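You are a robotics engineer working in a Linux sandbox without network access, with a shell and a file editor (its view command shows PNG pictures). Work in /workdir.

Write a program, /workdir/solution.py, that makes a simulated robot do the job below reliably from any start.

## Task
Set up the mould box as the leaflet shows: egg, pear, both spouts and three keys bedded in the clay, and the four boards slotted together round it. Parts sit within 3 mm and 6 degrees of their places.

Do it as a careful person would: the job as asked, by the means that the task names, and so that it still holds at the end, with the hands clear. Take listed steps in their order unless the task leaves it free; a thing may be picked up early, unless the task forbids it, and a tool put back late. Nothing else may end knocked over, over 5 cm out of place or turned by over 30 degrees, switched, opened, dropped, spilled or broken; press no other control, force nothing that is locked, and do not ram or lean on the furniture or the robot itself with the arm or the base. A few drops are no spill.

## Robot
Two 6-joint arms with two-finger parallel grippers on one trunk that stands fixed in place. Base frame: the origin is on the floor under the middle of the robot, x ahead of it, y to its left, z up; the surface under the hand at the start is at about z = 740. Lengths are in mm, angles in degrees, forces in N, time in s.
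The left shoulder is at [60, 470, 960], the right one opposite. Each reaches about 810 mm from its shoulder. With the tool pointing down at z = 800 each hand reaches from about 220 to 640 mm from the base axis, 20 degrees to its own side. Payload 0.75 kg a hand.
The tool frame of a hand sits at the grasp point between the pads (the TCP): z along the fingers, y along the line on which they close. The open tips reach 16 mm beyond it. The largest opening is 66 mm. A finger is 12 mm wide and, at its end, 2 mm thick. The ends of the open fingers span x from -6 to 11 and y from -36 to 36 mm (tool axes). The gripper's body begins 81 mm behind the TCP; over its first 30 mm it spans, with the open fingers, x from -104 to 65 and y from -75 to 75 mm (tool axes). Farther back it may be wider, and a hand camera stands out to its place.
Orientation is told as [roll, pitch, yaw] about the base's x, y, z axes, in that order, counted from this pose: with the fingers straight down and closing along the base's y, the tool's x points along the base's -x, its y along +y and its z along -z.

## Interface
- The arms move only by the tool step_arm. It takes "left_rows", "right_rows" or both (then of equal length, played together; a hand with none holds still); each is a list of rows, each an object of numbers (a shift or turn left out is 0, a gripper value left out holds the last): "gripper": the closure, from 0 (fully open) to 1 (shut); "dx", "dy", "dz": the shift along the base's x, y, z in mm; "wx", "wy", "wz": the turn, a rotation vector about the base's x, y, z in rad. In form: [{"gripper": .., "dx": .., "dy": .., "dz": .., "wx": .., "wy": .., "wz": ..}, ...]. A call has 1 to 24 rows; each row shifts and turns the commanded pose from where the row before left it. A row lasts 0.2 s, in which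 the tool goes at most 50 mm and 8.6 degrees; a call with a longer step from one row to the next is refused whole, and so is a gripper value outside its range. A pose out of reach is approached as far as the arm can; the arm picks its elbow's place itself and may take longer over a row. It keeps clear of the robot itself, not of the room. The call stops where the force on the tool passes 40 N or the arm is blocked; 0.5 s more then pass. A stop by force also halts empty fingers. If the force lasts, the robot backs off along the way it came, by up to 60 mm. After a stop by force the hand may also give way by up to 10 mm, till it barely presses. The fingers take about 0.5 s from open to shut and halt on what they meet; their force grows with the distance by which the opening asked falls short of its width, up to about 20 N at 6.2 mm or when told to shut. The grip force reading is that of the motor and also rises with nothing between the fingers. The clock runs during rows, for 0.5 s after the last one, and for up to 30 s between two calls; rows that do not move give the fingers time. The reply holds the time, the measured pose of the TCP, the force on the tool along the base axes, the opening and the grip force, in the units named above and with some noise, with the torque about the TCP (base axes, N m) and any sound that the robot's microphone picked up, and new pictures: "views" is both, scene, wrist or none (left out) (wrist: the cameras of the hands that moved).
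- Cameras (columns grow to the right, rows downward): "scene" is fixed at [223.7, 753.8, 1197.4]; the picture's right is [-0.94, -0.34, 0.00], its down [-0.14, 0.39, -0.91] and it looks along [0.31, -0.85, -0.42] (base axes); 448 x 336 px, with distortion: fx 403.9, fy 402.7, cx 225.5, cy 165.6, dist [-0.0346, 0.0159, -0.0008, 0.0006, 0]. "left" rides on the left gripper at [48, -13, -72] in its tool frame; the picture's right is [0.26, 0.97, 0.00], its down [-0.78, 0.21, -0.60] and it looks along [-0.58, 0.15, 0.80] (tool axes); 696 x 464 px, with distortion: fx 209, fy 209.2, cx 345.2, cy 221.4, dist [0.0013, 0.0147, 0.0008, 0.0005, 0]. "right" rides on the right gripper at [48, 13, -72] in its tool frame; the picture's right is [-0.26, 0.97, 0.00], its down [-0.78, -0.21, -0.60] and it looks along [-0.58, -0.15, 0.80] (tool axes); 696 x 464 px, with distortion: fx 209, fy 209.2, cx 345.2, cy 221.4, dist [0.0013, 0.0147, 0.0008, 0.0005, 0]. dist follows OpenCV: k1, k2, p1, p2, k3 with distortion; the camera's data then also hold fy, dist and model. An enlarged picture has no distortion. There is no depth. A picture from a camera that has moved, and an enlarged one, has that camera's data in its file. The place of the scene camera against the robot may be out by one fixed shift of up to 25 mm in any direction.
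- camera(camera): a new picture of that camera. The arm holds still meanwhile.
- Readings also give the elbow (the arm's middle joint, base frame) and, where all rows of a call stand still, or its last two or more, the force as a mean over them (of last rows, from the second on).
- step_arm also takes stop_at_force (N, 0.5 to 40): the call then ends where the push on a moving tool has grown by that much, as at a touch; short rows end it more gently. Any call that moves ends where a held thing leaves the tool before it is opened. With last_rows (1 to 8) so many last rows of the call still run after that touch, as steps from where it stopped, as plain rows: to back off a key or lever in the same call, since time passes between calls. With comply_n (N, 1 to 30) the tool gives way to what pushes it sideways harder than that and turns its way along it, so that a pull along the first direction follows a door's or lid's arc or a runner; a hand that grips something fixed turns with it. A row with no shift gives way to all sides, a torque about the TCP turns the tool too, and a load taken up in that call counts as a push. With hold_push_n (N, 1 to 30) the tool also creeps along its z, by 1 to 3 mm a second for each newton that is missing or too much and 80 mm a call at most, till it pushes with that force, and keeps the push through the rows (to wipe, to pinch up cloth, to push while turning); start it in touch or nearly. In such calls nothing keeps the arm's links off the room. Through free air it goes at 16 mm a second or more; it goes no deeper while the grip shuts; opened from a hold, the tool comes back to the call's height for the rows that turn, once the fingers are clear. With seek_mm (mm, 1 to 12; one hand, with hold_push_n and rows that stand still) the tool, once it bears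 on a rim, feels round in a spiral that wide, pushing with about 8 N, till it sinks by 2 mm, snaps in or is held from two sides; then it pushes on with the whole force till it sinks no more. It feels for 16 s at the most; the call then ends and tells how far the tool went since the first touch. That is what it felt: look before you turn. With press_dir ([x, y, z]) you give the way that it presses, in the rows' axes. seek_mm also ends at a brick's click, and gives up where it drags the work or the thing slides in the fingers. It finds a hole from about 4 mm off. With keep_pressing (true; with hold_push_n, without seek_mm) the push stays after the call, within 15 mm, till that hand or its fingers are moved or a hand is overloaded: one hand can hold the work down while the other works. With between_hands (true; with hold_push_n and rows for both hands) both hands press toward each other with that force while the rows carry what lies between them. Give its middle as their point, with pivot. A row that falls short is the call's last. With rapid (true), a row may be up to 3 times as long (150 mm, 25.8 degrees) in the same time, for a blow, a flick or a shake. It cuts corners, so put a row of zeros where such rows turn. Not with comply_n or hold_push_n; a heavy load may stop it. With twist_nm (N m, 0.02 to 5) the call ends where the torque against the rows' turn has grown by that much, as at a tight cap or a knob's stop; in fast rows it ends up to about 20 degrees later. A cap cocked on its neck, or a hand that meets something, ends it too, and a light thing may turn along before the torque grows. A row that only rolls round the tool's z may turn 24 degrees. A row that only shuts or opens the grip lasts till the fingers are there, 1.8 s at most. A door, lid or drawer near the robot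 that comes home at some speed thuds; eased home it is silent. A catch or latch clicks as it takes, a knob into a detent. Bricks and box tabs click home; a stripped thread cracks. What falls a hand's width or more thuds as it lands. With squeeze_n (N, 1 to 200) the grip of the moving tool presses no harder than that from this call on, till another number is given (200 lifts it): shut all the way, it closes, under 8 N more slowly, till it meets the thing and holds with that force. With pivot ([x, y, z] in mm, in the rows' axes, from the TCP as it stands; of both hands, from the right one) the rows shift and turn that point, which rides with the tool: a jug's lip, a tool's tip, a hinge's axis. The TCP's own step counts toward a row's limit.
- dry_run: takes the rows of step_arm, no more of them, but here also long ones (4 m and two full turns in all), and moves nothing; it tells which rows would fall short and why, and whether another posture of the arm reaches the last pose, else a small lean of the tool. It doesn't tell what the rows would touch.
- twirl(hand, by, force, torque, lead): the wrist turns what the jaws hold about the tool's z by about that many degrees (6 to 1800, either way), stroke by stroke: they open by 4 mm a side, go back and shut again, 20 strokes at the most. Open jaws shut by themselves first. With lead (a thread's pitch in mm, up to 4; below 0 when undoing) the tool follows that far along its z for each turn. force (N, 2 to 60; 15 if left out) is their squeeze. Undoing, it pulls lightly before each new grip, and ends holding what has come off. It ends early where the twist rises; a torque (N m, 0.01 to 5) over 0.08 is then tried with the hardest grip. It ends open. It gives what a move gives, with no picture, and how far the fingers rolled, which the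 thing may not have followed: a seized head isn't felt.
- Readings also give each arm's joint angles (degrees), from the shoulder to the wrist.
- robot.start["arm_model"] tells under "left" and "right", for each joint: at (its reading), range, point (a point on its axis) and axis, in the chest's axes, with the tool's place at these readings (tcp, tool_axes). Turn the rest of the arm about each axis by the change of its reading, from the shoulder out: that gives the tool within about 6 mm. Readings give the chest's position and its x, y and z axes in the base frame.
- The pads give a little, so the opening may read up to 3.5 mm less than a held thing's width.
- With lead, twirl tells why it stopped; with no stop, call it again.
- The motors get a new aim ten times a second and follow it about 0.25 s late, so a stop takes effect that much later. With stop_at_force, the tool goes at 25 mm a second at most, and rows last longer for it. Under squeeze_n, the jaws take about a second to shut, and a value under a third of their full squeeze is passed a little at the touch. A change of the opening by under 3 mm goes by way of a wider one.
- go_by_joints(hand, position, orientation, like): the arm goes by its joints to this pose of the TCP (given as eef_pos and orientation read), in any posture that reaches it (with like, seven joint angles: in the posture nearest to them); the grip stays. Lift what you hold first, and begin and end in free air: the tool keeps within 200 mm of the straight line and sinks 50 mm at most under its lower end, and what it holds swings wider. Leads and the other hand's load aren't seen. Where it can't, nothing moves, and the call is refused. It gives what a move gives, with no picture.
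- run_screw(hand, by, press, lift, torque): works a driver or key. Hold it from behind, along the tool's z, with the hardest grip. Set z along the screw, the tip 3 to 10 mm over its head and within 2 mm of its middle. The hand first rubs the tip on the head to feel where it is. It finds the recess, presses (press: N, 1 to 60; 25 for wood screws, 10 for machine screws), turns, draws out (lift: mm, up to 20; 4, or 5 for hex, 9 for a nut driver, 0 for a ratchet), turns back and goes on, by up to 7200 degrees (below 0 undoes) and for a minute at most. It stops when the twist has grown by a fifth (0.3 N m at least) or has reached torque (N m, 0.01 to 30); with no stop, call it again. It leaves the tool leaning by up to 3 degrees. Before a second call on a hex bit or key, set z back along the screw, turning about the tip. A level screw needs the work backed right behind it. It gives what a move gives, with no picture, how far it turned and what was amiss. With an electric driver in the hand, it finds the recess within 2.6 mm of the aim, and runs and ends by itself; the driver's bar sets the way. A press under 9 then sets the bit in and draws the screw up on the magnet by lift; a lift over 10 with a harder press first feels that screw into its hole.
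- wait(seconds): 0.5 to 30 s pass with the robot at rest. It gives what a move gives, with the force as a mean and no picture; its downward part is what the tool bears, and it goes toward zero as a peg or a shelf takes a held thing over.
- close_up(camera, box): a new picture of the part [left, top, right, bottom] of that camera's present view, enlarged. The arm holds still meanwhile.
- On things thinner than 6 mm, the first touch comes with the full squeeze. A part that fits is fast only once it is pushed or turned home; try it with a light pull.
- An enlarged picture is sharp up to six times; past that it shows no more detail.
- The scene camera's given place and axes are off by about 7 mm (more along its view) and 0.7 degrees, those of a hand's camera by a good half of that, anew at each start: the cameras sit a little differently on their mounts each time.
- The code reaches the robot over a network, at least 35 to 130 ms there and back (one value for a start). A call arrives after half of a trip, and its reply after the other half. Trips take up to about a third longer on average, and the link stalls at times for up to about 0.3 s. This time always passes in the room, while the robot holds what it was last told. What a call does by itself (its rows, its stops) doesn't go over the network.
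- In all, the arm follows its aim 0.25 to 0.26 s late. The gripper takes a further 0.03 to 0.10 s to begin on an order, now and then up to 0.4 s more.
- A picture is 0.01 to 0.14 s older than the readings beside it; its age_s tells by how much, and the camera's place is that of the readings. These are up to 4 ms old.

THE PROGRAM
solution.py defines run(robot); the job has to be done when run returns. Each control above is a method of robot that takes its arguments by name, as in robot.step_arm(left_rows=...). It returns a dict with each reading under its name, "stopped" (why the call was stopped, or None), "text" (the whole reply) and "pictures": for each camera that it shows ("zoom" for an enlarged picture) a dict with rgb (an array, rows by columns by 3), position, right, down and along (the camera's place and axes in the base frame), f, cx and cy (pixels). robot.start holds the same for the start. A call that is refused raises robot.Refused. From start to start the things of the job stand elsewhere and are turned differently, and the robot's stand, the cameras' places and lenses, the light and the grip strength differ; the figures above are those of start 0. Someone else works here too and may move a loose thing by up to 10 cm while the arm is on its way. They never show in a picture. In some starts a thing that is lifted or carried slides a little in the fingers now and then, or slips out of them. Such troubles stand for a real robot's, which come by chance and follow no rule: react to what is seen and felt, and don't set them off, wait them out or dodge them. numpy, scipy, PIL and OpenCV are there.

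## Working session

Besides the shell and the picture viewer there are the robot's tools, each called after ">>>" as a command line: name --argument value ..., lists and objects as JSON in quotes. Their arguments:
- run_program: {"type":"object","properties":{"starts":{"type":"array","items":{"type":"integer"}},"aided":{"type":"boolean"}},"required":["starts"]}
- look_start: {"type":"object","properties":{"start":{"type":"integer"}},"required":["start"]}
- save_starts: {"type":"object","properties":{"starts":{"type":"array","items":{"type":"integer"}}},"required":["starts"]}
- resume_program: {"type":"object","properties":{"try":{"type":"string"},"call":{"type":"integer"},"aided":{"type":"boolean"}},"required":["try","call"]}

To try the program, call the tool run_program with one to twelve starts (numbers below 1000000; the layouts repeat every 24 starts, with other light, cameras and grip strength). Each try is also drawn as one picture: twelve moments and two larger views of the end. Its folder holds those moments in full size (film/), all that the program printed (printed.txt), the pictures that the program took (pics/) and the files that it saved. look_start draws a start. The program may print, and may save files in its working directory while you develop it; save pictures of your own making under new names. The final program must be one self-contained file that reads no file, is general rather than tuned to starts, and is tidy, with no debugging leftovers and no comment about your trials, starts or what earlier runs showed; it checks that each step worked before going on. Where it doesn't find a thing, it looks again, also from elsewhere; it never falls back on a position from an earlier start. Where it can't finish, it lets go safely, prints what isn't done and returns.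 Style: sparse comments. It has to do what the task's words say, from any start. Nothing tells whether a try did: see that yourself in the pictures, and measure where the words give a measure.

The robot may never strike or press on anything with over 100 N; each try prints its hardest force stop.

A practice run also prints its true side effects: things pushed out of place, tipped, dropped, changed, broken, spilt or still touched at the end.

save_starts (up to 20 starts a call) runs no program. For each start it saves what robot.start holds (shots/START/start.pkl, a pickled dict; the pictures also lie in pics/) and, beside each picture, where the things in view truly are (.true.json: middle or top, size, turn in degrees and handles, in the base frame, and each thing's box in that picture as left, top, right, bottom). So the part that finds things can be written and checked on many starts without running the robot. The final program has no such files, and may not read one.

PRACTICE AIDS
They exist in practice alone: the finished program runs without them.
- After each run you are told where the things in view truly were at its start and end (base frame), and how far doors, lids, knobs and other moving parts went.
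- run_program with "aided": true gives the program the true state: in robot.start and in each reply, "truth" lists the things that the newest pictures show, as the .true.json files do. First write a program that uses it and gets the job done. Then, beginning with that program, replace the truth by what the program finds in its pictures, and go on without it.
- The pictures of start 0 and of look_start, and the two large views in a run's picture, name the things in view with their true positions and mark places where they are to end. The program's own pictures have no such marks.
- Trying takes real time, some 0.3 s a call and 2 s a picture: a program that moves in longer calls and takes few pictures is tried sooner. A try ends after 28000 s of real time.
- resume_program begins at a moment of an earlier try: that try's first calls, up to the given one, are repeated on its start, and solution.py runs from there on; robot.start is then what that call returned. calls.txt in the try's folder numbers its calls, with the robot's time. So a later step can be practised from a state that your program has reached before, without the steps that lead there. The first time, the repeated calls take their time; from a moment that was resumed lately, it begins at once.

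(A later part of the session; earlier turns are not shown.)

```bash
cd /workdir; cat dev/p8_world.py
```

```text
# ------------------------------------------------------ what the robot knows

# Where the hands look out from: x, y to the hand's own side, z, and the lean.
LOOKOUTS = ((340, 230, 1030, 0), (500, 230, 1020, 5), (520, 300, 1000, 25), (300, 430, 1000, -10),
            (400, 60, 1030, 10), (280, 150, 1000, -20), (500, 480, 1000, 15))
PARK = (330, 450, 1150, 15)
CLAY_MIDDLE = frame(40 * Z)
STOCK = collections.Counter(kind for kind, _ in PLACES)


class World:
    def __init__(self, robot):
        self.robot, self.arms = robot, [Arm(robot, hand) for hand in HANDS]
        self.arms[0].other, self.arms[1].other = self.arms[::-1]
        self.mould, self.rack, self.rack_home, self.filled = None, None, None, [0, 1, 2, 3]
        data = robot.start["pictures"]["scene"]
        self.scene, self.scene_cast, self.scene_known = camera_frame(data), colour_cast(data["rgb"]), False
        self.things, self.fixtures, self.free = [], [PLATFORM], np.zeros(GRID.shape[:2], bool)
        self.lost, self.missed, self.eyes, self.tried = [], [], [], []

    def bodies(self, skip=None):
        held = [arm.held for arm in self.arms]
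        return [t.body for t in (self.mould, self.rack, *self.things) if t and t is not skip and t not in held] + self.fixtures

    def riders(self, base):
        return [t for t in self.things if (t.place if base is self.mould else t.slot) is not None]

    def relocate(self, base, pose):
        for thing in self.riders(base):
            thing.pose = pose @ inv(base.pose) @ thing.pose
        base.pose = pose

    def forget(self, thing):
        """Give up a thing that is no longer where it was seen; with a board in the rack, at first the whole rack."""
        if thing.slot is None or thing.slot in self.missed:
            self.lost.append(thing)
            self.filled = [slot for slot in self.filled if slot != thing.slot]
        else:
            self.rack = None
            self.missed.append(thing.slot)
        self.things = [t for t in self.things if t is not thing and (self.rack or t.slot is None)]

    def occupant(self, index):
        return next((thing for thing in self.things if thing.place == index), None)

    def admit(self, kind, pose):
        """Take note of a thing that has been found, which may be in a place of its kind."""
        thing = Thing(kind, pose)
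        for index, (wanted, place) in enumerate(PLACES):
            shift, turn = offset(thing, self.mould.pose @ place)
            if wanted == kind and not self.occupant(index) and norm(shift) < 13 and turn < 20 * DEG:
                thing.place = index
        self.things.append(thing)

    def post(self, arm, x, y, z, lean):
        return frame((x, y * np.sign(SHOULDER[arm.hand][1]), z), hand_axes(0, lean * DEG))

    def park(self, arm):
        home = self.post(arm, *PARK)
        if norm(arm.target[:3, 3] - home[:3, 3]) > 20:
            arm.travel(home, self.bodies())

    def go(self, arm, T, gap=None):
        other = arm.other
        side, at = np.sign(SHOULDER[other.hand][1]), other.target[:3, 3]
        if side * (at[1] - T[1, 3]) < 330 or side * at[1] < 200 or at[2] < 950:
            self.park(other)
        arm.travel(T, self.bodies(), gap)

    # Calibration

    def find_fingers(self, arm):
        """Correct the camera's place on the hand by where it sees the open fingers."""
        for lookout in LOOKOUTS:
            view = arm.look_at(apply(arm.pose, 2 * Z), 42)
            view.blockers = []
            fit = best_fit([view], fingers(view.gap), [view.tool @ frame(step) for step in (0 * X, 4 * X, -4 * X, 4 * Z, -4 * Z)],
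                           [4, 4, 4, 0.005, 0.005, 0.005], 10)
            if fit.support > 0.6:
                arm.mount = inv(fit.pose) @ view.pose
                return
            self.go(arm, self.post(arm, *lookout))
        raise Trouble(f"the {arm.hand} camera doesn't show its fingers")

    def built(self):
        """The mould with what is known to sit in it."""
        return Group([(MOULD, np.eye(4))] + [(t.shape, inv(self.mould.pose) @ t.pose) for t in self.riders(self.mould) if t.seated])

    def fit_mould(self, view, guesses, rough=False):
        blockers = [t.body for t in self.things if not t.seated]
        sigma, reach = ([15, 15, 15, 0.05, 0.05, 0.07], 35) if rough else ([3, 3, 3, 0.012, 0.012, 0.015], 8)
        return best_fit([view], self.built(), guesses, sigma, reach, blockers, 40, 2 if rough else 0.7)

    def search_mould(self, view):
        guesses = [pose @ frame(R=rot(Z * turn * np.pi / 2)) for pose in match_pattern([view], MOULD_PATTERN, 1) for turn in range(4)]
        return self.fit_mould(view, guesses, True) if guesses else None

    def solve(self, sightings):
        """The joints' zero errors, and the mould's place on the table, that explain all sightings of it."""
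        def adopt(x):
            for arm, part in zip(self.arms, x[3:].reshape(2, 12)):
                arm.offsets, arm.extra = part[:6], nudge(part[6:])
            return flat(*x[:3])

        def misses(x):
            back = inv(adopt(x) @ CLAY_MIDDLE)
            return np.concatenate([weight @ as_six(back @ arm.frame_at(q) @ arm.mount @ seen) for arm, q, seen, weight in sightings]
                                  + [x[3:] / scale[3:]])

        scale = np.r_[20, 20, 0.05, np.tile(np.r_[np.array([1.5, 1, 1.5, 3, 3, 4]) * DEG, 1, 1, 2, [0.5 * DEG] * 3], 2)]
        start = np.r_[self.mould.pose[:2, 3], heading(self.mould.pose[:3, 0]),
                      np.concatenate([np.r_[arm.offsets, as_six(arm.extra)] for arm in self.arms])]
        self.mould.pose = adopt(least_squares(misses, start, x_scale=scale, loss="soft_l1", f_scale=2.0, max_nfev=15).x)

    def calibrate(self):
        views = []
        for number, lookout in enumerate(LOOKOUTS):
            for arm in self.arms:
                self.go(arm, self.post(arm, *lookout), OPEN)
                if number == 0:
                    self.find_fingers(arm)
                views.append(arm.look())
            scene = Picture(self.robot.camera(camera="scene")["pictures"]["scene"], self.scene, self.scene_cast)
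            scene.blockers = self.arms[0].limbs + self.arms[1].limbs
            guesses = match_pattern(views + [scene], MOULD_PATTERN, 1)
            if guesses:
                self.mould = Thing("mould", guesses[0])
                try:
                    return views + self.study_mould()
                except Trouble:
                    self.mould = None
        raise Trouble("the mould was not found")

    def study_mould(self):
        views, sightings, tall = [], [], [(solid(((0, 900), (-700, 700), (0, TABLE + 100))), np.eye(4))]
        self.fixtures += tall
        try:
            for arm in self.arms:
                tried, count = [arm.goal], 0
                while count < 5:
                    frames, cost = viewpoints(arm, apply(self.mould.pose, 40 * Z), 240, self.bodies())
                    if len(tried) > count + 4 or not len(frames):
                        raise Trouble("the mould doesn't show clearly")
                    q = inverse(arm.hand, frames)[0]
                    novelty = np.min([norm((q - other) * [2, 2, 2, 1.5, 1.5, 0.5]) for other in tried], 0)
                    choice = (cost - 4 * np.minimum(novelty, 1.3) * (count > 0) + 0.4 * abs(q - arm.goal).max(1)**2
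                              + 5 * (novelty < 0.3)).argmin()
                    self.go(arm, frames[choice])
                    tried.append(arm.goal)
                    view = arm.look()
                    fit = self.fit_mould(view, [self.mould.pose], True) if count else None
                    if not fit or fit.support < 0.68:
                        fit = self.search_mould(view)
                    views.append(view)
                    if fit and fit.support > 0.62:
                        if sightings and angle(fit.pose[:3, 0], self.mould.pose[:3, 0]) > 30 * DEG:
                            continue
                        noise = fit.covariance + np.diag(np.r_[[0.7] * 3, [0.2 * DEG] * 3]**2)
                        sightings.append((arm, view.q, inv(view.pose) @ fit.pose @ CLAY_MIDDLE, np.linalg.inv(np.linalg.cholesky(noise))))
                        if len(sightings) == 1:
                            self.mould.pose = fit.pose
                        self.solve(sightings)
                        count += 1
        finally:
            self.fixtures.pop()
        return views

    # Taking stock

    def level_under(self, view, pixel):
        for height, half in ((CLAY_TOP, (CLAY_X, CLAY_Y)), (SLATE_TOP, (110, 100))):
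            if (abs(apply(inv(self.mould.pose), view.on_level(pixel, TABLE + height + 10))[:2]) < half).all():
                return TABLE + height
        return TABLE

    def shows(self, arm, point, radius):
        eye = arm.pose @ arm.mount
        p = apply(inv(eye), point)
        ring = point + radius * np.r_[np.eye(3), -np.eye(3)]
        return (norm(p) < 430 and (abs(p[:2]) < p[2] * np.array([1.1, 0.85])).all() and eye[2, 3] - point[2] > 0.75 * norm(p)
                and not hidden(eye[:3, 3], ring, [(fingers(round(arm.gap)), arm.pose)], 2).any())

    def face(self, point, distance):
        """Bring the handiest camera to look at a point, from another side than the last few times."""
        options = []
        for arm, far in itertools.product(self.arms, (distance, 1.4 * distance)):
            frames, cost = viewpoints(arm, point, far, self.bodies())
            if len(frames) and not arm.held:
                cost = cost + abs(inverse(arm.hand, frames)[0] - arm.goal).max(1) + (far > distance)
                for eye in self.eyes[-2:]:
                    cost += 3 * np.exp(-(norm((frames @ arm.mount)[:, :3, 3] - eye) / 70)**2)
                options.append((cost.min(), arm, frames[cost.argmin()]))
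        if not options:
            raise Trouble("no hand can look there")
        _, arm, T = min(options, key=lambda option: option[0])
        self.go(arm, T, OPEN)
        self.eyes.append((T @ arm.mount)[:3, 3])
        return arm

    def identify(self, view, kind, point, blockers):
        pixels = [pixel for _, pixel in blobs(view, kind)] or [view.project(point)]
        pixel = min(pixels, key=lambda pixel: norm(pixel - view.project(point)))
        fit = fit_resting(view, kind, pixel, self.level_under(view, pixel), blockers)
        return fit if fit.support > 0.7 and fit.seen > 2.5 * PARTS[kind].size else None

    def examine(self, kind, point):
        """The small part at this point, if there is one; from nearer by unless it shows well from where a hand is."""
        def look(arm):
            return self.identify(arm.look_at(point, PARTS[kind].size + 22), kind, point, self.bodies())

        fits = [look(arm) for arm in self.arms if self.shows(arm, point, PARTS[kind].size)]
        if not any(fit and fit.support > 0.88 for fit in fits):
            with contextlib.suppress(Trouble):
                fits.append(look(self.face(point, 240)))
        return max(filter(None, fits), key=lambda fit: fit.support, default=None)

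    def lacking(self, kind):
        return STOCK[kind] - sum(thing.kind == kind for thing in self.things)

    def gather_parts(self, views, refuted, least):
        for kind in PARTS:
            clues = []
            for view in views if self.lacking(kind) else ():
                for weight, pixel in blobs(view, kind):
                    point = view.on_level(pixel, self.level_under(view, pixel) + (SPOUT_HIGH if kind == "spout" else RESTS[kind][0][0]))
                    if not hidden(view.eye, point[None], [t.body for t in self.things if t.kind in BOARDS], 8)[0]:
                        clues.append((weight, point))
            ranked = [(sum(w for w, other in clues if norm(other - point) < 18) + weight, point) for weight, point in clues]
            for weight, point in sorted(ranked, key=lambda clue: -clue[0]):
                known = [t.pose[:3, 3] for t in self.things if t.kind == kind] + refuted[kind]
                if not self.lacking(kind) or weight < least or any(norm(point - other) < 22 for other in known):
                    continue
                fit = self.examine(kind, point)
                if fit and all(norm(fit.pose[:3, 3] - t.pose[:3, 3]) > 14 for t in self.things):
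                    self.admit(kind, fit.pose)
                else:
                    refuted[kind].append(point)

    def fit_rack(self, view, guesses):
        """The rack with the boards that should be in it; it looks much the same one slot along, so that is tried too."""
        shape = Group([(RACK, np.eye(4))] + [(BOARDS[RACKED[slot][0]], RACKED[slot][1]) for slot in self.filled])
        others = [t.body for t in (self.mould, *self.things) if t.slot is None]
        fit = best_fit([view], shape, [near for pose in guesses for near in around(pose, 14)], [10, 10, 3, 0.01, 0.01, 0.07], 20, others, 70)
        for _ in range(2):
            rivals = [best_fit([view], shape, [fit.pose @ flat(0, y, turn, 0)], [3, 3, 2, 0.01, 0.01, 0.02], 6, others, 70)
                      for y in (-46, 0, 46) for turn in (0, np.pi)]
            fit = max([fit] + rivals, key=lambda fit: fit.seen * (fit.support - 0.4))
        return fit

    def sight_rack(self, guess):
        """Look at the rack from above; true if it is about there."""
        for _ in range(2):
            view = self.face(apply(guess, 50 * Z), 320).look()
            fit = self.fit_rack(view, [guess] + match_pattern([view], rack_pattern(self.filled), 2))
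            guess, moved = flat(*fit.pose[:2, 3], heading(fit.pose[:3, 0])), norm(fit.pose[:2, 3] - guess[:2, 3])
            if moved < 35 or fit.support < 0.4:
                break
        if fit.support < 0.5 or fit.seen < 400:
            return False
        self.rack = Thing("rack", guess)
        self.rack_home = guess if self.rack_home is None else self.rack_home
        self.things = [t for t in self.things if t.slot is None] + [Thing(RACKED[s][0], guess @ RACKED[s][1], s) for s in self.filled]
        return True

    def gather_boards(self, views):
        return self.rack or any(map(self.sight_rack, match_pattern(views, rack_pattern(self.filled), 2)))

    def fit_prop(self, view, shape, guesses):
        """Note where the model rest or the key block is in the way, if it shows at one of these poses."""
        others = [body for body in self.bodies() if body[0] is not shape]
        fit = best_fit([view], shape, guesses, [6, 6, 2, 0.005, 0.005, 0.06], 14, others)
        if fit.support > 0.65 and fit.seen > 150:
            self.fixtures = [body for body in self.fixtures if body[0] is not shape] + [(shape, flat(*fit.pose[:2, 3], heading(fit.pose[:3, 0])))]
        self.detail = log("prop", shape is KEY_BLOCK, fit.support, fit.seen, six(fit.pose)), overlay("prop%d" % (shape is KEY_BLOCK), view, [fit])

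    def gather_props(self, views):
        spouts = [t.pose for t in self.things if t.kind == "spout" and abs(t.pose[2, 3] - TABLE - SPOUT_HIGH) < 4]
        rests = [flat(*pose[:2, 3], heading(pose[:3, 2]) - np.pi / 2) @ frame((-x, -y, 0)) for pose in spouts for x, y, _ in SPOUT_STANDS]
        blocks = [pose for pose in match_pattern(views, BLOCK_PATTERN, 5) if pose[1, 3] * self.rack_home[1, 3] < 0]
        for shape, guesses in ((MODEL_REST, rests), (KEY_BLOCK, blocks[:1])):
            if guesses:
                with contextlib.suppress(Trouble):
                    self.fit_prop(self.face(np.mean(guesses, 0)[:3, 3], 300).look(), shape, guesses)

    def hunt(self, kind, last):
        """Look from several sides for a thing that has fallen or been moved near this pose."""
        wide, near, point = [], [], np.r_[last[:2, 3], TABLE + 30]
        while len(wide) < min(len(near) + 2, 4):
            arm = self.face(point, 300 if kind in BOARDS else 250)
            wide.append(arm.look())
            for shape, pose in self.fixtures[1:]:
                self.fit_prop(wide[-1], shape, [pose])
            for pose in swarm(wide[-2:], kind, self.bodies(), self.free, 1):
                point = pose[:3, 3]
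                near.append(arm.look_at(point, SHAPES[kind].size + 40))
                fit = fit_fallen(near[-2:], kind, self.bodies(), self.free, last) if len(near) > 1 else None
                self.detail = hunted(self, kind, near[-2:], fit, wide[-2:])
                if fit and fit.support > 0.8 - 0.1 * (len(wide) - 2):
                    return self.admit(kind, fit.pose)

    def complete_stock(self):
        return self.rack and not any(map(self.lacking, STOCK))

    def take_stock(self, earlier=()):
        """Look round till every thing of the job is known."""
        while self.lost:
            thing = self.lost.pop()
            self.hunt(thing.kind, thing.pose)
        views, refuted = list(earlier), {kind: [] for kind in STOCK}
        for view in views:
            view.refresh()
        for number in range(bool(earlier), len(LOOKOUTS)):
            if self.complete_stock():
                break
            for arm in self.arms:
                self.go(arm, self.post(arm, *LOOKOUTS[number]), OPEN)
                views.append(arm.look())
            self.free |= np.any([from_above(view, "table", 0)[0] > 0.6 for view in views], 0)
            self.gather_boards(views)
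            self.gather_parts(views, refuted, 0.9 if number < 3 else 0.4 if number < 6 else 0.1)
            for kind in STOCK if self.rack and number in (3, 6) else ():
                for pose in swarm(views[-6:], kind, self.bodies(), self.free, 2) if self.lacking(kind) else ():
                    if self.lacking(kind):
                        self.hunt(kind, pose)
        if earlier and self.rack:
            self.gather_props(views)

    # Close looks

    def spectacle(self, arm):
        return 0.55 * apply(self.mould.pose, 30 * Z) + 0.45 * (arm.pose[:3, 3] - 30 * Z)

    def watch(self, arm):
        """Bring the other hand's camera to where it sees this hand's load from the side, and the mould with it."""
        other, point, bodies = arm.other, self.spectacle(arm), self.bodies() + arm.limbs + [arm.held.body]
        if other.watching or other.held:
            return
        found = [viewpoints(other, point, distance, bodies, slant) for distance in (340, 440) for slant in (0.45, 0.9)]
        frames, cost = (np.concatenate(part) for part in zip(*found))
        sights = point - (frames @ other.mount)[:, :3, 3]
        elbow, wrist, tip = arm.joint_points
        spine = np.r_[np.linspace(elbow, wrist, 6), np.linspace(wrist, tip, 5)]
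        apart = np.min([norm((frames @ [0, 0, -back, 1])[:, None, :3] - spine).min(1) for back in (0, 100, 200)], 0)
        cost += (12 * (1 - abs(unit(sights) @ arm.pose[:3, 1]))**2 + norm(sights) / 150 + beyond(unit(sights)[:, 2], -0.6, 0.1)
                 + beyond(-apart, -300, 30) + 0.3 * abs(inverse(other.hand, frames)[0] - other.goal).max(1))
        cost[(apart < 240) | (frames[:, 2, 3] < TABLE + 130)] = np.inf
        if np.isfinite(cost).any():
            other.travel(frames[cost.argmin()], bodies, OPEN)
            other.watching = True
            self.detail = log("watch", cost.min(), apart[cost.argmin()], sights[cost.argmin()], tool(frames[cost.argmin()]))

    def from_aside(self, arm, mould):
        """The watching hand's picture, or else the fixed camera's, placed so that the mould has this pose; none if it's hidden."""
        other = arm.other
        if other.watching:
            picture, limbs = other.look_at(self.spectacle(arm), 135), arm.limbs
        else:
            data = enlarge(self.robot, "scene", self.scene, apply(mould, 55 * Z), 85 if self.scene_known else 130)
            picture, limbs = Picture(data, self.scene, self.scene_cast), arm.limbs + other.limbs
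        own, rough = picture.blockers, not (other.watching or self.scene_known)
        picture.blockers = own + limbs
        fit = self.fit_mould(picture, around(mould, 20 if rough else 4), rough)
        if fit.support < 0.54 or fit.seen < 350:
            return []
        move = mould @ inv(fit.pose)
        picture.pose, picture.blockers = move @ picture.pose, [(shape, move @ pose) for shape, pose in own] + limbs
        if not other.watching:
            self.scene, self.scene_known = picture.pose, True
        return [picture]

    def sight_mould(self, view):
        """The mould's pose as this view has it."""
        fit = self.fit_mould(view, around(self.mould.pose, 4))
        if fit.support < 0.6:
            fit = max([fit, self.fit_mould(view, around(self.mould.pose, 25), True), self.search_mould(view) or fit],
                      key=lambda fit: fit.support)
        if fit.support < 0.55 or fit.seen < 90:
            raise Trouble("the mould doesn't show clearly")
        self.relocate(self.mould, flat(*apply(fit.pose, 40 * Z)[:2], heading(fit.pose[:3, 0])))
        return fit.pose

    def fit_held(self, arm, views):
        """Update how the hand holds its thing: much as it was taken, unless it shows to have slid."""
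        thing, tool = arm.held, arm.pose
        about = tool @ frame((PAD_X, 0, TIP - 3))
        sigma, loose = [2, 0.5, 2, 0.012, 0.03, 0.05], [3, 0.7, 3, 0.05, 0.12, 0.12]
        if thing.kind in BOARDS and not by_tab(thing.kind, arm.grasp):
            sigma, loose = [1.5, 0.5, 1.5, 0.012, 0.02, 0.012], [5, 0.5, 5, 0.012, 0.1, 0.012]
        if thing.kind == "key":
            sigma[3:] = 0.006, 0.008, 0.02
        best = Fit(views, thing.shape, tool @ inv(arm.taken), sigma, 5, self.bodies(), about)
        for x, z, pitch in ((0, 0, 0), (0, 0, 0.2), (0, 0, -0.2), (0, 5, 0), (5, 0, 0), (-5, 0, 0), (0, 0, 0.45), (0, 0, -0.45)):
            if best.support < 0.8:
                start = about @ nudge(np.array([x, 0, z, 0, pitch, 0])) @ inv(about) @ tool @ inv(arm.grasp)
                fit = Fit(views, thing.shape, start, loose, 10, self.bodies(), about)
                pinched = apply(inv(fit.pose), about[:3, 3])
                if thing.shape.distance(pinched) < 0 and fit.support > best.support + 0.06 + norm(fit.shift[:3]) / 120:
                    best, arm.taken = fit, inv(fit.pose) @ tool
        if best.support < 0.45:
            raise Trouble(f"the {thing.kind} doesn't show in the hand")
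        thing.pose, arm.grasp = best.pose, inv(best.pose) @ tool
        return best

    def refit(self, arm, thing):
        """Look again at a thing that is to be picked up."""
        others = self.bodies(thing)
        if thing.kind in BOARDS:
            guesses = around(thing.pose, 6) + around(thing.pose, 14)[1:]
            sigma = [3, 2, 0.5, 0.02, 0.005, 0.02] if thing.pose[2, 2] > 0.999 else [3, 2, 3, 0.03, 0.03, 0.03]
            fit = best_fit([arm.look()], thing.shape, guesses, sigma, 8, others, enough=0.75)
            fit = fit if fit.support > 0.5 else None
        else:
            view = arm.look_at(thing.pose[:3, 3], thing.shape.size + 22)
            fit = self.identify(view, thing.kind, thing.pose[:3, 3], others)
            if not fit or fit.support < 0.9:
                guesses = [thing.pose] + ([frame(fit.pose[:3, 3], thing.pose[:3, :3])] if fit else [])
                local = best_fit([view], thing.shape, guesses, [3, 3, 3, 0.08, 0.08, 1e-3], 6, others)
                fit = local if local.support > (fit.support - 0.04 if fit else 0.62) else fit
        if not fit:
            self.forget(thing)
            raise Trouble(f"the {thing.kind} is not where it was")
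        pose = nearest_turn(thing.kind, fit.pose, thing.pose)
        if thing.slot is not None:
            rack = pose @ inv(RACKED[thing.slot][1])
            self.relocate(self.rack, flat(*rack[:2, 3], heading(rack[:3, 0])))
        thing.pose = pose
        self.detail = log("refit support", fit.support, fit.seen)
```

```bash
cd /workdir; cat dev/p6_arm.py; cat dev/harness.py dev/x_all.py
```

```text
# --------------------------------------------------------------------- an arm

# How far each soft joint trails its command, and how far it gives to each newton metre.
STICK = np.array([0.25, 0.75, 0.42, 0.1, 0.1, 0.28]) * DEG
GIVE = np.array([0, 0.12, 0.2, 0.3, 0.45, 0]) * DEG


def droop(hand, q):
    T, axes, points = forward(hand, q)
    weights = ((1, 7.8, 0.3 * points[1] + 0.7 * points[2]), (2, 7.4, (points[2] + points[4]) / 2), (4, 9.8, apply(T, -110 * Z)))
    return GIVE * sum((np.arange(6) <= last) * (np.cross(axes, points - at) @ Z) * weight / 1000 for last, weight, at in weights)


def camera_frame(data):
    u, _, v = np.linalg.svd(np.c_[data["right"], data["down"], data["along"]])
    return frame(data["position"], u @ v)


def stride(A, B, shift, turn):
    return max(norm(B[:3, 3] - A[:3, 3]) / shift, norm(rotvec(A[:3, :3].T @ B[:3, :3])) / turn)


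def enlarge(robot, camera, pose, point, radius):
    """An enlarged picture of a ball of this radius."""
    data = robot.start["pictures"][camera]
    size, p = np.array(data["rgb"].shape[1::-1]), apply(inv(pose), point)
    half = np.clip(data["f"] * radius * norm(p) / max(p[2], 1)**2, size[1] / 12, size[1] / 2) * size / size[1]
    middle = np.clip(p[:2] / max(p[2], 1) * data["f"] + [data["cx"], data["cy"]], half, size - half)
    return robot.close_up(camera=camera, box=np.round(np.r_[middle - half, middle + half]).astype(int).tolist())["pictures"]["zoom"]


class View(Picture):
    """A picture from a hand's camera, placed by that arm's calibration."""

    def __init__(self, arm, data):
        super().__init__(data, None, arm.cast)
        self.arm, self.gap, self.q = arm, round(arm.gap), arm.q
        self.refresh()

    def refresh(self):
        self.tool = self.arm.frame_at(self.q)
        self.pose, self.blockers = self.tool @ self.arm.mount, [(fingers(self.gap), self.tool)]


class Arm:
    """Joint values are as the motors read them; frames are where the tool truly is."""

    def __init__(self, robot, hand):
        self.robot, self.hand, self.other = robot, hand, None
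        self.offsets, self.extra, self.trim, self.way = np.zeros(6), np.eye(4), np.zeros(6), np.zeros(6)
        self.held, self.grasp, self.taken, self.closure, self.samples, self.watching = None, None, None, 0.0, 0, False
        self.read(robot.start)
        self.lose_track()
        data = robot.start["pictures"][hand]
        self.mount = inv(forward(hand, self.q)[0]) @ camera_frame(data)
        self.cast = colour_cast(data["rgb"])

    def read(self, reply):
        R = Rotation.from_euler("xyz", reply[self.hand + "_orientation"], degrees=True).as_matrix() @ hand_axes(0)
        self.q = inverse(self.hand, frame(reply[self.hand + "_eef_pos"], R))[0]
        self.gap, self.angles = reply[self.hand + "_finger_gap"], reply[self.hand + "_joint angles"]
        self.force = np.array(reply[self.hand + "_ft_force"]); self.moment = np.array(reply[self.hand + "_moment"]); self.detail = 0
        if self.held:
            self.held.pose = self.pose @ inv(self.grasp)

    def lose_track(self):
        self.goal, self.unsure = self.q, True
        self.aim = self.command(self.q)

    def frame_at(self, q):
        return forward(self.hand, q + self.offsets)[0] @ self.extra

    def joints(self, T):
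        q, span = inverse(self.hand, T @ inv(self.extra))
        if span > LONGEST + 5 or (q < JOINT_LOW - 4 * DEG).any() or (q > JOINT_HIGH + 4 * DEG).any():
            raise Trouble(f"a pose is out of the {self.hand} arm's reach")
        return q - self.offsets

    @property
    def pose(self):
        return self.frame_at(self.q)

    @property
    def target(self):
        return self.frame_at(self.goal)

    @property
    def joint_points(self):
        """Elbow, wrist and grasp point."""
        return np.r_[forward(self.hand, self.q + self.offsets)[2][[2, 4]], [self.pose[:3, 3]]]

    @property
    def limbs(self):
        elbow, wrist, _ = self.joint_points
        return [(FOREARM_SHAPE, frame(elbow, turn_onto(Z, wrist - elbow))), (HOUSING_SHAPE, self.pose), (fingers(round(self.gap)), self.pose)]

    def command(self, q):
        return forward(self.hand, q - droop(self.hand, q) + self.way * STICK + self.trim)[0]

    def send(self, rows, **options):
        for i in range(0, len(rows), 24):
            reply = self.robot.step_arm(**{self.hand + "_rows": rows[i:i + 24]}, **options)
            self.read(reply)
            self.other.read(reply)
            if reply["stopped"]:
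                self.lose_track()
                raise Trouble(f"the {self.hand} arm stopped: {reply['stopped']}")

    def follow(self, path, hold=1, gap=None):
        """One row for each set of joints, with the joints' lag made up for."""
        rows = []
        for q in path:
            self.way = np.clip(self.way + (q - self.goal) / (0.1 * STICK), -1, 1)
            aim = self.command(q)
            count = int(stride(self.aim, aim, 48, 8.3 * DEG)) + 1
            step = np.r_[aim[:3, 3] - self.aim[:3, 3], rotvec(aim[:3, :3] @ self.aim[:3, :3].T)] / count
            rows += [dict(zip(("dx", "dy", "dz", "wx", "wy", "wz"), step.tolist())) for _ in range(count)]
            self.goal, self.aim = q, aim
        if gap is not None:
            rows[0]["gripper"] = self.closure = float(np.clip(1 - gap / OPEN, 0, 1))
        self.send(rows + [{"dx": 0.0}] * hold)

    def grip(self, gap, steps=1):
        closure = float(np.clip(1 - gap / OPEN, 0, 1))
        self.send([{"gripper": c} for c in np.linspace(self.closure, closure, steps + 1)[1:].tolist()])
        self.closure = closure

    def straight(self, *frames, step=8.0):
        path, start = [], self.target
        for end in frames:
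            count = int(stride(start, end, step, step / 300)) + 1
            path += [self.joints(blend(start, end, (i + 1) / count)) for i in range(count)]
            start = end
        return path

    def move(self, *frames, step=8.0, **options):
        self.follow(self.straight(*frames, step=step), **options)

    def arrive(self, T, onward, tolerance=1.0, tries=3):
        """Come to T with each joint already going the way that leads on by `onward`; repeat till it is met."""
        goal = self.joints(T)
        ahead = goal - self.joints(shifted(T, -unit(onward)))
        way = np.where(abs(ahead) > 0.004 * STICK, np.sign(ahead), np.where(self.way < 0, -1, 1))
        start = goal - way * np.maximum(abs(ahead) * 8, 0.6 * STICK + 0.15 * DEG)
        for _ in range(tries):
            self.follow([(self.goal + start) / 2, start, start, *np.linspace(start, goal, 5)[1:]])
            miss = self.pose[:3, 3] - T[:3, 3]
            along = miss @ unit(onward)
            if norm(miss) > 11:
                raise Trouble(f"something is in the {self.hand} hand's way")
            if norm(miss - along * unit(onward)) < tolerance and abs(along) < 2 * tolerance \
                    and stride(self.pose, T, np.inf, 0.8 * DEG) < tolerance:
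                return True
            self.learn()
        return False

    def learn(self, most=2 * DEG):
        """Each move ends a little off at random, so the misses are averaged."""
        self.samples += 1
        self.trim = np.clip(self.trim + max(1.4 / (self.samples + 1), 0.35) * (self.goal - self.q), -most, most)

    def slide(self, T, dip=0):
        """Go to T against a load, making up for what the arm gives; a pull lifts the hand by about `dip`."""
        start, self.unsure = self.target, True
        self.trim = self.trim + self.joints(lifted(start, -dip)) - self.goal
        count = int(stride(start, T, 12, 1)) + 1
        for i in [*range(1, count + 1), count]:
            self.move(blend(start, T, i / count), step=3)
            if norm(self.pose[:3, 3] - self.target[:3, 3]) > 42:
                raise Trouble("something is in the way")
            self.learn(4.5 * DEG)

    def raised(self, q, height):
        T = lifted(self.frame_at(q), height)
        wrist = apply(T, -HAND * Z) - SHOULDER[self.hand]
        found = inverse(self.hand, shifted(T, -unit(wrist) * max(norm(wrist) - LONGEST + 6, 0)) @ inv(self.extra))[0] - self.offsets
        if found[4] > 12 * DEG and abs(found - q)[[3, 5]].max() < 35 * DEG and abs(found[5]) < JOINT_HIGH[5] + 3 * DEG:
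            return found
        return q - height / 500 * np.eye(6)[1]

    def travel(self, T, bodies, gap=None):
        """Go to T by the lowest way that keeps the hand and its load off the bodies."""
        goal = self.joints(T)
        points = np.r_[HOUSING_POINTS, finger_points(round(max(self.gap, gap or 0)))]
        if self.held:
            shape = self.held.shape
            load = shape.edges[::6, :3] if self.held.kind in BOARDS else shape.tips[::3]
            points = np.r_[points, with_margin(apply(inv(self.grasp), load), 0)]
        best = None
        for up, down in sorted(itertools.product((0, 35, 70, 110, 160), repeat=2), key=sum):
            stops = [self.goal, self.raised(self.goal, up), self.raised(goal, down), goal]
            path = np.concatenate([np.linspace(a, b, count, endpoint=False) for a, b, count in zip(stops, stops[1:], (5, 30, 5))] + [[goal]])
            frames = np.array([self.frame_at(q) for q in path])
            length = np.r_[0, np.cumsum([stride(a, b, 1, 0.25 * DEG) + 1e-6 for a, b in zip(frames, frames[1:])])]
            room = clearance(frames, points, bodies)
            wanted = np.minimum(25, np.minimum(room[0] - 2 + 0.15 * length, room[-1] - 2 + 0.15 * (length[-1] - length)))
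            if best is None or (room - wanted).min() > best[0]:
                best = (room - wanted).min(), path, length
            if best[0] >= 0:
                break
        if best[0] < -12:
            raise Trouble(f"no clear way for the {self.hand} hand")
        _, path, length = best
        count = int(length[-1] / 27) + 3
        t = np.arange(1, count + 1) / count
        marks = length[-1] * (t - 0.07 * np.sin(2 * np.pi * t))
        self.trim, self.samples, self.watching = np.zeros(6), 0, False
        self.follow(np.array([np.interp(marks, length, column) for column in path.T]).T, gap=gap)
        if room[-1] > 15 and (self.unsure or stride(self.pose, self.target, 8, 1.6 * DEG) > 1):
            self.synchronise()
        self.learn()

    def synchronise(self):
        """Rows only tell changes; this makes the commanded pose known again."""
        euler = Rotation.from_matrix(self.aim[:3, :3] @ hand_axes(0)).as_euler("xyz", degrees=True)
        try:
            self.read(self.robot.go_by_joints(hand=self.hand, position=self.aim[:3, 3].tolist(),
                                              orientation=euler.tolist(), like=list(self.angles)))
            self.unsure = False
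        except self.robot.Refused:
            pass

    def look(self):
        return View(self, self.robot.camera(camera=self.hand)["pictures"][self.hand])

    def look_at(self, point, radius):
        return View(self, enlarge(self.robot, self.hand, self.pose @ self.mount, point, radius))


# ======================= development only
import pickle, os, io, time as _time
np.set_printoptions(precision=1, suppress=True, linewidth=200)
LOG = open("log.txt", "w", buffering=1)
class Counting:
    def __init__(s, robot): s.r, s.n, s.t, s.start, s.Refused, s.last = robot, 0, 0., robot.start, robot.Refused, robot.start; s.pics = 0
    def __getattr__(s, name):
        f = getattr(s.r, name)
        def call(**k):
            s.n += 1
            r = f(**k); s.t = r.get("time_s", s.t) or s.t; s.last = r; s.pics += len(r.get("pictures") or {})
            for t in r.get("truth") or []: TRUTH[t["name"]] = [u for u in r["truth"] if u["name"] == t["name"]]
            return r
        return call
ROBOT = None; TRUTH = {}
def log(*a):
    print("%3d %5.0f" % (ROBOT.n, ROBOT.t), *[("%.2f" % v if isinstance(v, (float, np.floating)) else v) for v in a], file=LOG)
def six(T): return as_six(T) / [1, 1, 1, DEG, DEG, DEG]
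def overlay(name, P, fits, text=""):
    im = P.rgb[..., ::-1].clip(0, 255).astype("u1").copy()
    for f in fits:
        if f is not None and hasattr(f, "detail"):
            for uv, g in zip(P.project(f.detail[0]), f.detail[1]):
                if abs(uv).max() < 3000: cv2.circle(im, (int(uv[0] * 4), int(uv[1] * 4)), 5, (255, 60, 0) if g > .2 else (0, 0, 255), -1, cv2.LINE_AA, 2)
    t = "%d %s %s" % (ROBOT.n, name, text + " ".join("%.2f" % f.support for f in fits if f is not None))
    cv2.putText(im, t, (5, 24), 0, .8, (0, 0, 0), 4); cv2.putText(im, t, (5, 24), 0, .8, (0, 255, 255), 2)
    cv2.imwrite("o%03d_%s.jpg" % (ROBOT.n, name), im, [cv2.IMWRITE_JPEG_QUALITY, 80])
def spy(cls, name, after):
    f = getattr(cls, name)
    def g(self, *a, **k):
        r = f(self, *a, **k); after(self, r, *a, **k); return r
    setattr(cls, name, g)
def _s(self, r, view, *a, **k):
    if r: overlay("mould", view, [r]); log("mould", view.arm.hand if hasattr(view, "arm") else "scene", r.support, r.seen, six(inv(self.mould.pose @ CLAY_MIDDLE) @ r.pose @ CLAY_MIDDLE))
spy(World, "fit_mould", _s)
def _s(self, r, view, *a, **k): overlay("rack", view, [r]); log("rack", r.support, r.seen, six(r.pose))
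spy(World, "fit_rack", _s)
def _s(self, r, arm): log("mount", arm.hand, six(arm.mount))
spy(World, "find_fingers", _s)
def _s(self, r): log("calibrated", six(self.mould.pose), *[(a.offsets / DEG, six(a.extra)) for a in self.arms])
spy(World, "study_mould", _s)
_fr = fit_resting
def fit_resting(view, kind, *a):
    r = _fr(view, kind, *a); overlay(kind, view, [r]); log("part", kind, r.support, r.seen, r.pose[:3, 3], heading(r.pose[:3, 2]) / DEG, np.arcsin(r.pose[2, 2].clip(-1, 1)) / DEG); return r
MOVES = []
def _s(self, r, path, **k): MOVES.append((ROBOT.n, self.hand, self.aim, self.q, self.goal, self.way, self.trim, self.force, self.moment))
spy(Arm, "follow", _s)
def _s(self, r, T, onward, *a):
    ms = [m for m in MOVES[-4:] if np.allclose(m[4], self.goal)]
    log("arrive", r, *[self.frame_at(m[3])[:3, 3] - T[:3, 3] for m in ms], "way", self.way, "trim", np.round(self.trim / DEG, 2).tolist())
spy(Arm, "arrive", _s)
def _s(self, r, arm, views):
    for i, v in enumerate(views): overlay("held%d" % i, v, [r])
    one = Fit(views[:1], arm.held.shape, r.pose, [2, 2, 2, .05, .05, .05], 3, self.bodies())
    G = inv(arm.grasp); log("held", arm.held.kind, len(views), r.support, r.seen, "gap", arm.gap, "at", G[:3, 3], "axis", np.round(G[:3, 2], 3).tolist(), "shift", r.shift / [1, 1, 1, DEG, DEG, DEG], "one", one.pose[:3, 3] - r.pose[:3, 3], angle(one.pose[:3, 2], r.pose[:3, 2]) / DEG)
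    keep("held", arm.held.kind, views, r.pose, self)
spy(World, "fit_held", _s)
KEPT = []
def against_truth(kind, pose, mould):
    name = NAMES[kind]
    if name in TRUTH and "mould board" in TRUTH:
        m = TRUTH["mould board"][0]; M = flat(*m["centre"][:2], m["yaw"] * DEG); mine = apply(inv(mould), pose[:3, 3])
        t = min(TRUTH[name], key=lambda t: norm(apply(inv(M), t["centre"]) - mine))
        log("  truth: est-true", mine - apply(inv(M), t["centre"]), "est", mine, "tilt", t["tilt"])
LAST = {}
spy(World, "sight_mould", lambda self, r, view: LAST.update(mould=r))
def keep(what, kind, views, pose, w):
    if len(views) > 1: against_truth(kind, pose, LAST["mould"])
    KEPT.append((what, kind, ROBOT.n, [(cv2.imencode(".png", v.rgb.clip(0, 255).astype("u1"))[1], v.focal, v.centre, v.pose, v.cast, getattr(v, "gap", None), getattr(v, "tool", None), [(a.pose, round(a.gap)) for a in w.arms if not a.watching]) for v in views], pose, w.mould.pose, [(t.kind, t.pose, t.place) for t in w.things]))
HUNTS = []
def hunted(w, kind, views, fit, wide):
    if len(views) < 2: return log("hunt first", kind)
    pack = lambda views: [(cv2.imencode(".png", v.rgb.clip(0, 255).astype("u1"))[1], v.focal, v.centre, v.pose, v.cast, v.gap, v.tool) for v in views]
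    for i, v in enumerate(views): overlay("hunt%d" % i, v, [fit])
    log("hunt", kind, len(views), *([fit.support, fit.seen, fit.pose[:3, 3], "y", np.round(fit.pose[:3, 1], 2).tolist(), "z", np.round(fit.pose[:3, 2], 2).tolist()] if fit else []), "truth", [(t["centre"], t["tilt"]) for t in TRUTH.get(NAMES[kind], [])])
    HUNTS.append((kind, ROBOT.n, pack(views), w.mould.pose, w.rack and w.rack.pose, [(t.kind, t.pose, t.place) for t in w.things], TRUTH.get(NAMES[kind]), TRUTH.get("mould board"), pack(wide)))
    pickle.dump(HUNTS, open("hunts.pkl", "wb"))
NAMES = {"long": "long board", "short": "short board", "key": "mould key", "spout": "pouring spout", "egg": "clay egg", "pear": "clay pear"}
def _s(self, r, arm, thing): log("refit", thing.kind, thing.pose[:3, 3])
spy(World, "refit", _s)
def tool(T): return "at %s lean %.0f to %.0f camx %.0f" % (T[:3, 3], np.arccos(-T[2, 2]) / DEG, heading(T[:3, 2]) / DEG, heading(T[:3, 0]) / DEG)
def _s(self, r, index): log("=== plan", index, r[1].kind, r[0].hand, "cost", self.detail, len(r[3][0]), tool(r[2]))
spy(Job, "plan", _s)
def _s(self, r, arm, poses, onward): log("delivery station", r[0], "of", len(poses), "raised", r[2], tool(poses[r[0]] @ r[1] @ arm.grasp))
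spy(Job, "delivery", _s)
_lower = Job.lower
def lower(self, arm, stages, *a):
    k = len(MOVES); miss = getattr(self, "detail", None); r = _lower(self, arm, stages, *a); M = self.mould.pose[:3, :3]
    log("lower", r, "miss", miss, *[(arm.frame_at(m[3])[:3, 3] - arm.frame_at(m[4])[:3, 3]) @ M for m in MOVES[k:]], "F", arm.force); self.detail = None
    return r
Job.lower = lower
_slide = Arm.slide
def slide(self, T, *a):
    k = len(MOVES); log("slide", self.hand, tool(self.pose), "to", T[:3, 3], "gap", self.gap)
    try: _slide(self, T, *a)
    finally: log("slid", *[(self.frame_at(m[3])[:3, 3] - self.frame_at(m[4])[:3, 3], m[7]) for m in MOVES[k:]], "gap", self.gap)
Arm.slide = slide
def _s(self, r, thing): log("pressed", thing.kind)
spy(Job, "press", _s)
def _s(self, r, thing): log("dislodged", thing.kind, r is not None)
spy(Job, "dislodge", _s)
def hook(self, thing, fit, views, shift, turn):
    for i, v in enumerate(views): overlay("set%d_%d" % (i, thing.place), v, [fit])
    log("set", thing.place, thing.kind, thing.seated, fit.support, "off", shift, "turn", turn / DEG, len(views)); keep("set", thing.kind, views, fit.pose, self)
Job.detail_hook = hook
_advance = Job.advance
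def advance(self, index):
    if not self.occupant(index) and not os.path.exists("state_%d.pkl" % index): checkpoint(self, index)
    return _advance(self, index)
Job.advance = advance
class Pk(pickle.Pickler):
    def persistent_id(s, o):
        if o is ROBOT: return "ROBOT"
        if isinstance(o, (Faceted, Turned)):
            for k, v in [*SHAPES.items(), ("rest", MODEL_REST), ("block", KEY_BLOCK), ("platform", PLATFORM[0])]:
                if o is v: return "shape " + k
        if isinstance(o, type) and o.__name__ in ("Job", "Arm", "Thing"): return "class " + o.__name__
class Upk(pickle.Unpickler):
    def persistent_load(s, k):
        return ROBOT if k == "ROBOT" else globals()[k[6:]] if k[:5] == "class" else {**SHAPES, "rest": MODEL_REST, "block": KEY_BLOCK, "platform": PLATFORM[0]}[k[6:]]
def checkpoint(job, name):
    job.detail = None
    with open("state_%s.pkl" % name, "wb") as f: Pk(f).dump((job, ROBOT.n))
    log("checkpoint", name)
def finish():
    pickle.dump(KEPT, open("kept.pkl", "wb")); pickle.dump(MOVES, open("moves.pkl", "wb"))
STATE = None
class Enough(Exception): pass
COUNT = [0, 8]; SAID = []
def troubled(error):
    log("TROUBLE", error); COUNT[0] += 1
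    SAID.append(str(error))
    if COUNT[0] >= COUNT[1] or SAID[-2:] == [str(error)] * 2 and "not found" in str(error): raise Enough(str(error))
def begin(robot):
    global ROBOT
    import base64, zlib
    ROBOT = Counting(robot)
    if STATE:
        ROBOT.start = {"pictures": pickle.loads(zlib.decompress(base64.b64decode(LENSES)))}
        job, ROBOT.n = Upk(io.BytesIO(zlib.decompress(base64.b64decode(STATE)))).load()
    else:
        job = Job(ROBOT)
    pickle.dump({c: {**p, "rgb": 0 * p["rgb"]} for c, p in ROBOT.start["pictures"].items()}, open("lenses.pkl", "wb"))
    return job


def run(robot):
    job = begin(robot); t0 = _time.process_time()
    try:
        try: job.work()
        except (Trouble, robot.Refused) as e: print("gave up:", e)
        job.stand_down()
        missing = [kind for index, (kind, _) in enumerate(PLACES) if not (job.occupant(index) and job.occupant(index).seated)]
        print("MISSING" if missing else "DONE", missing)
    except Enough as e: print("enough:", e)
    finally:
        print(ROBOT.n, ROBOT.t, ROBOT.pics, "cpu", round(_time.process_time() - t0), "MB", __import__("resource").getrusage(0).ru_maxrss // 1024); finish()
```

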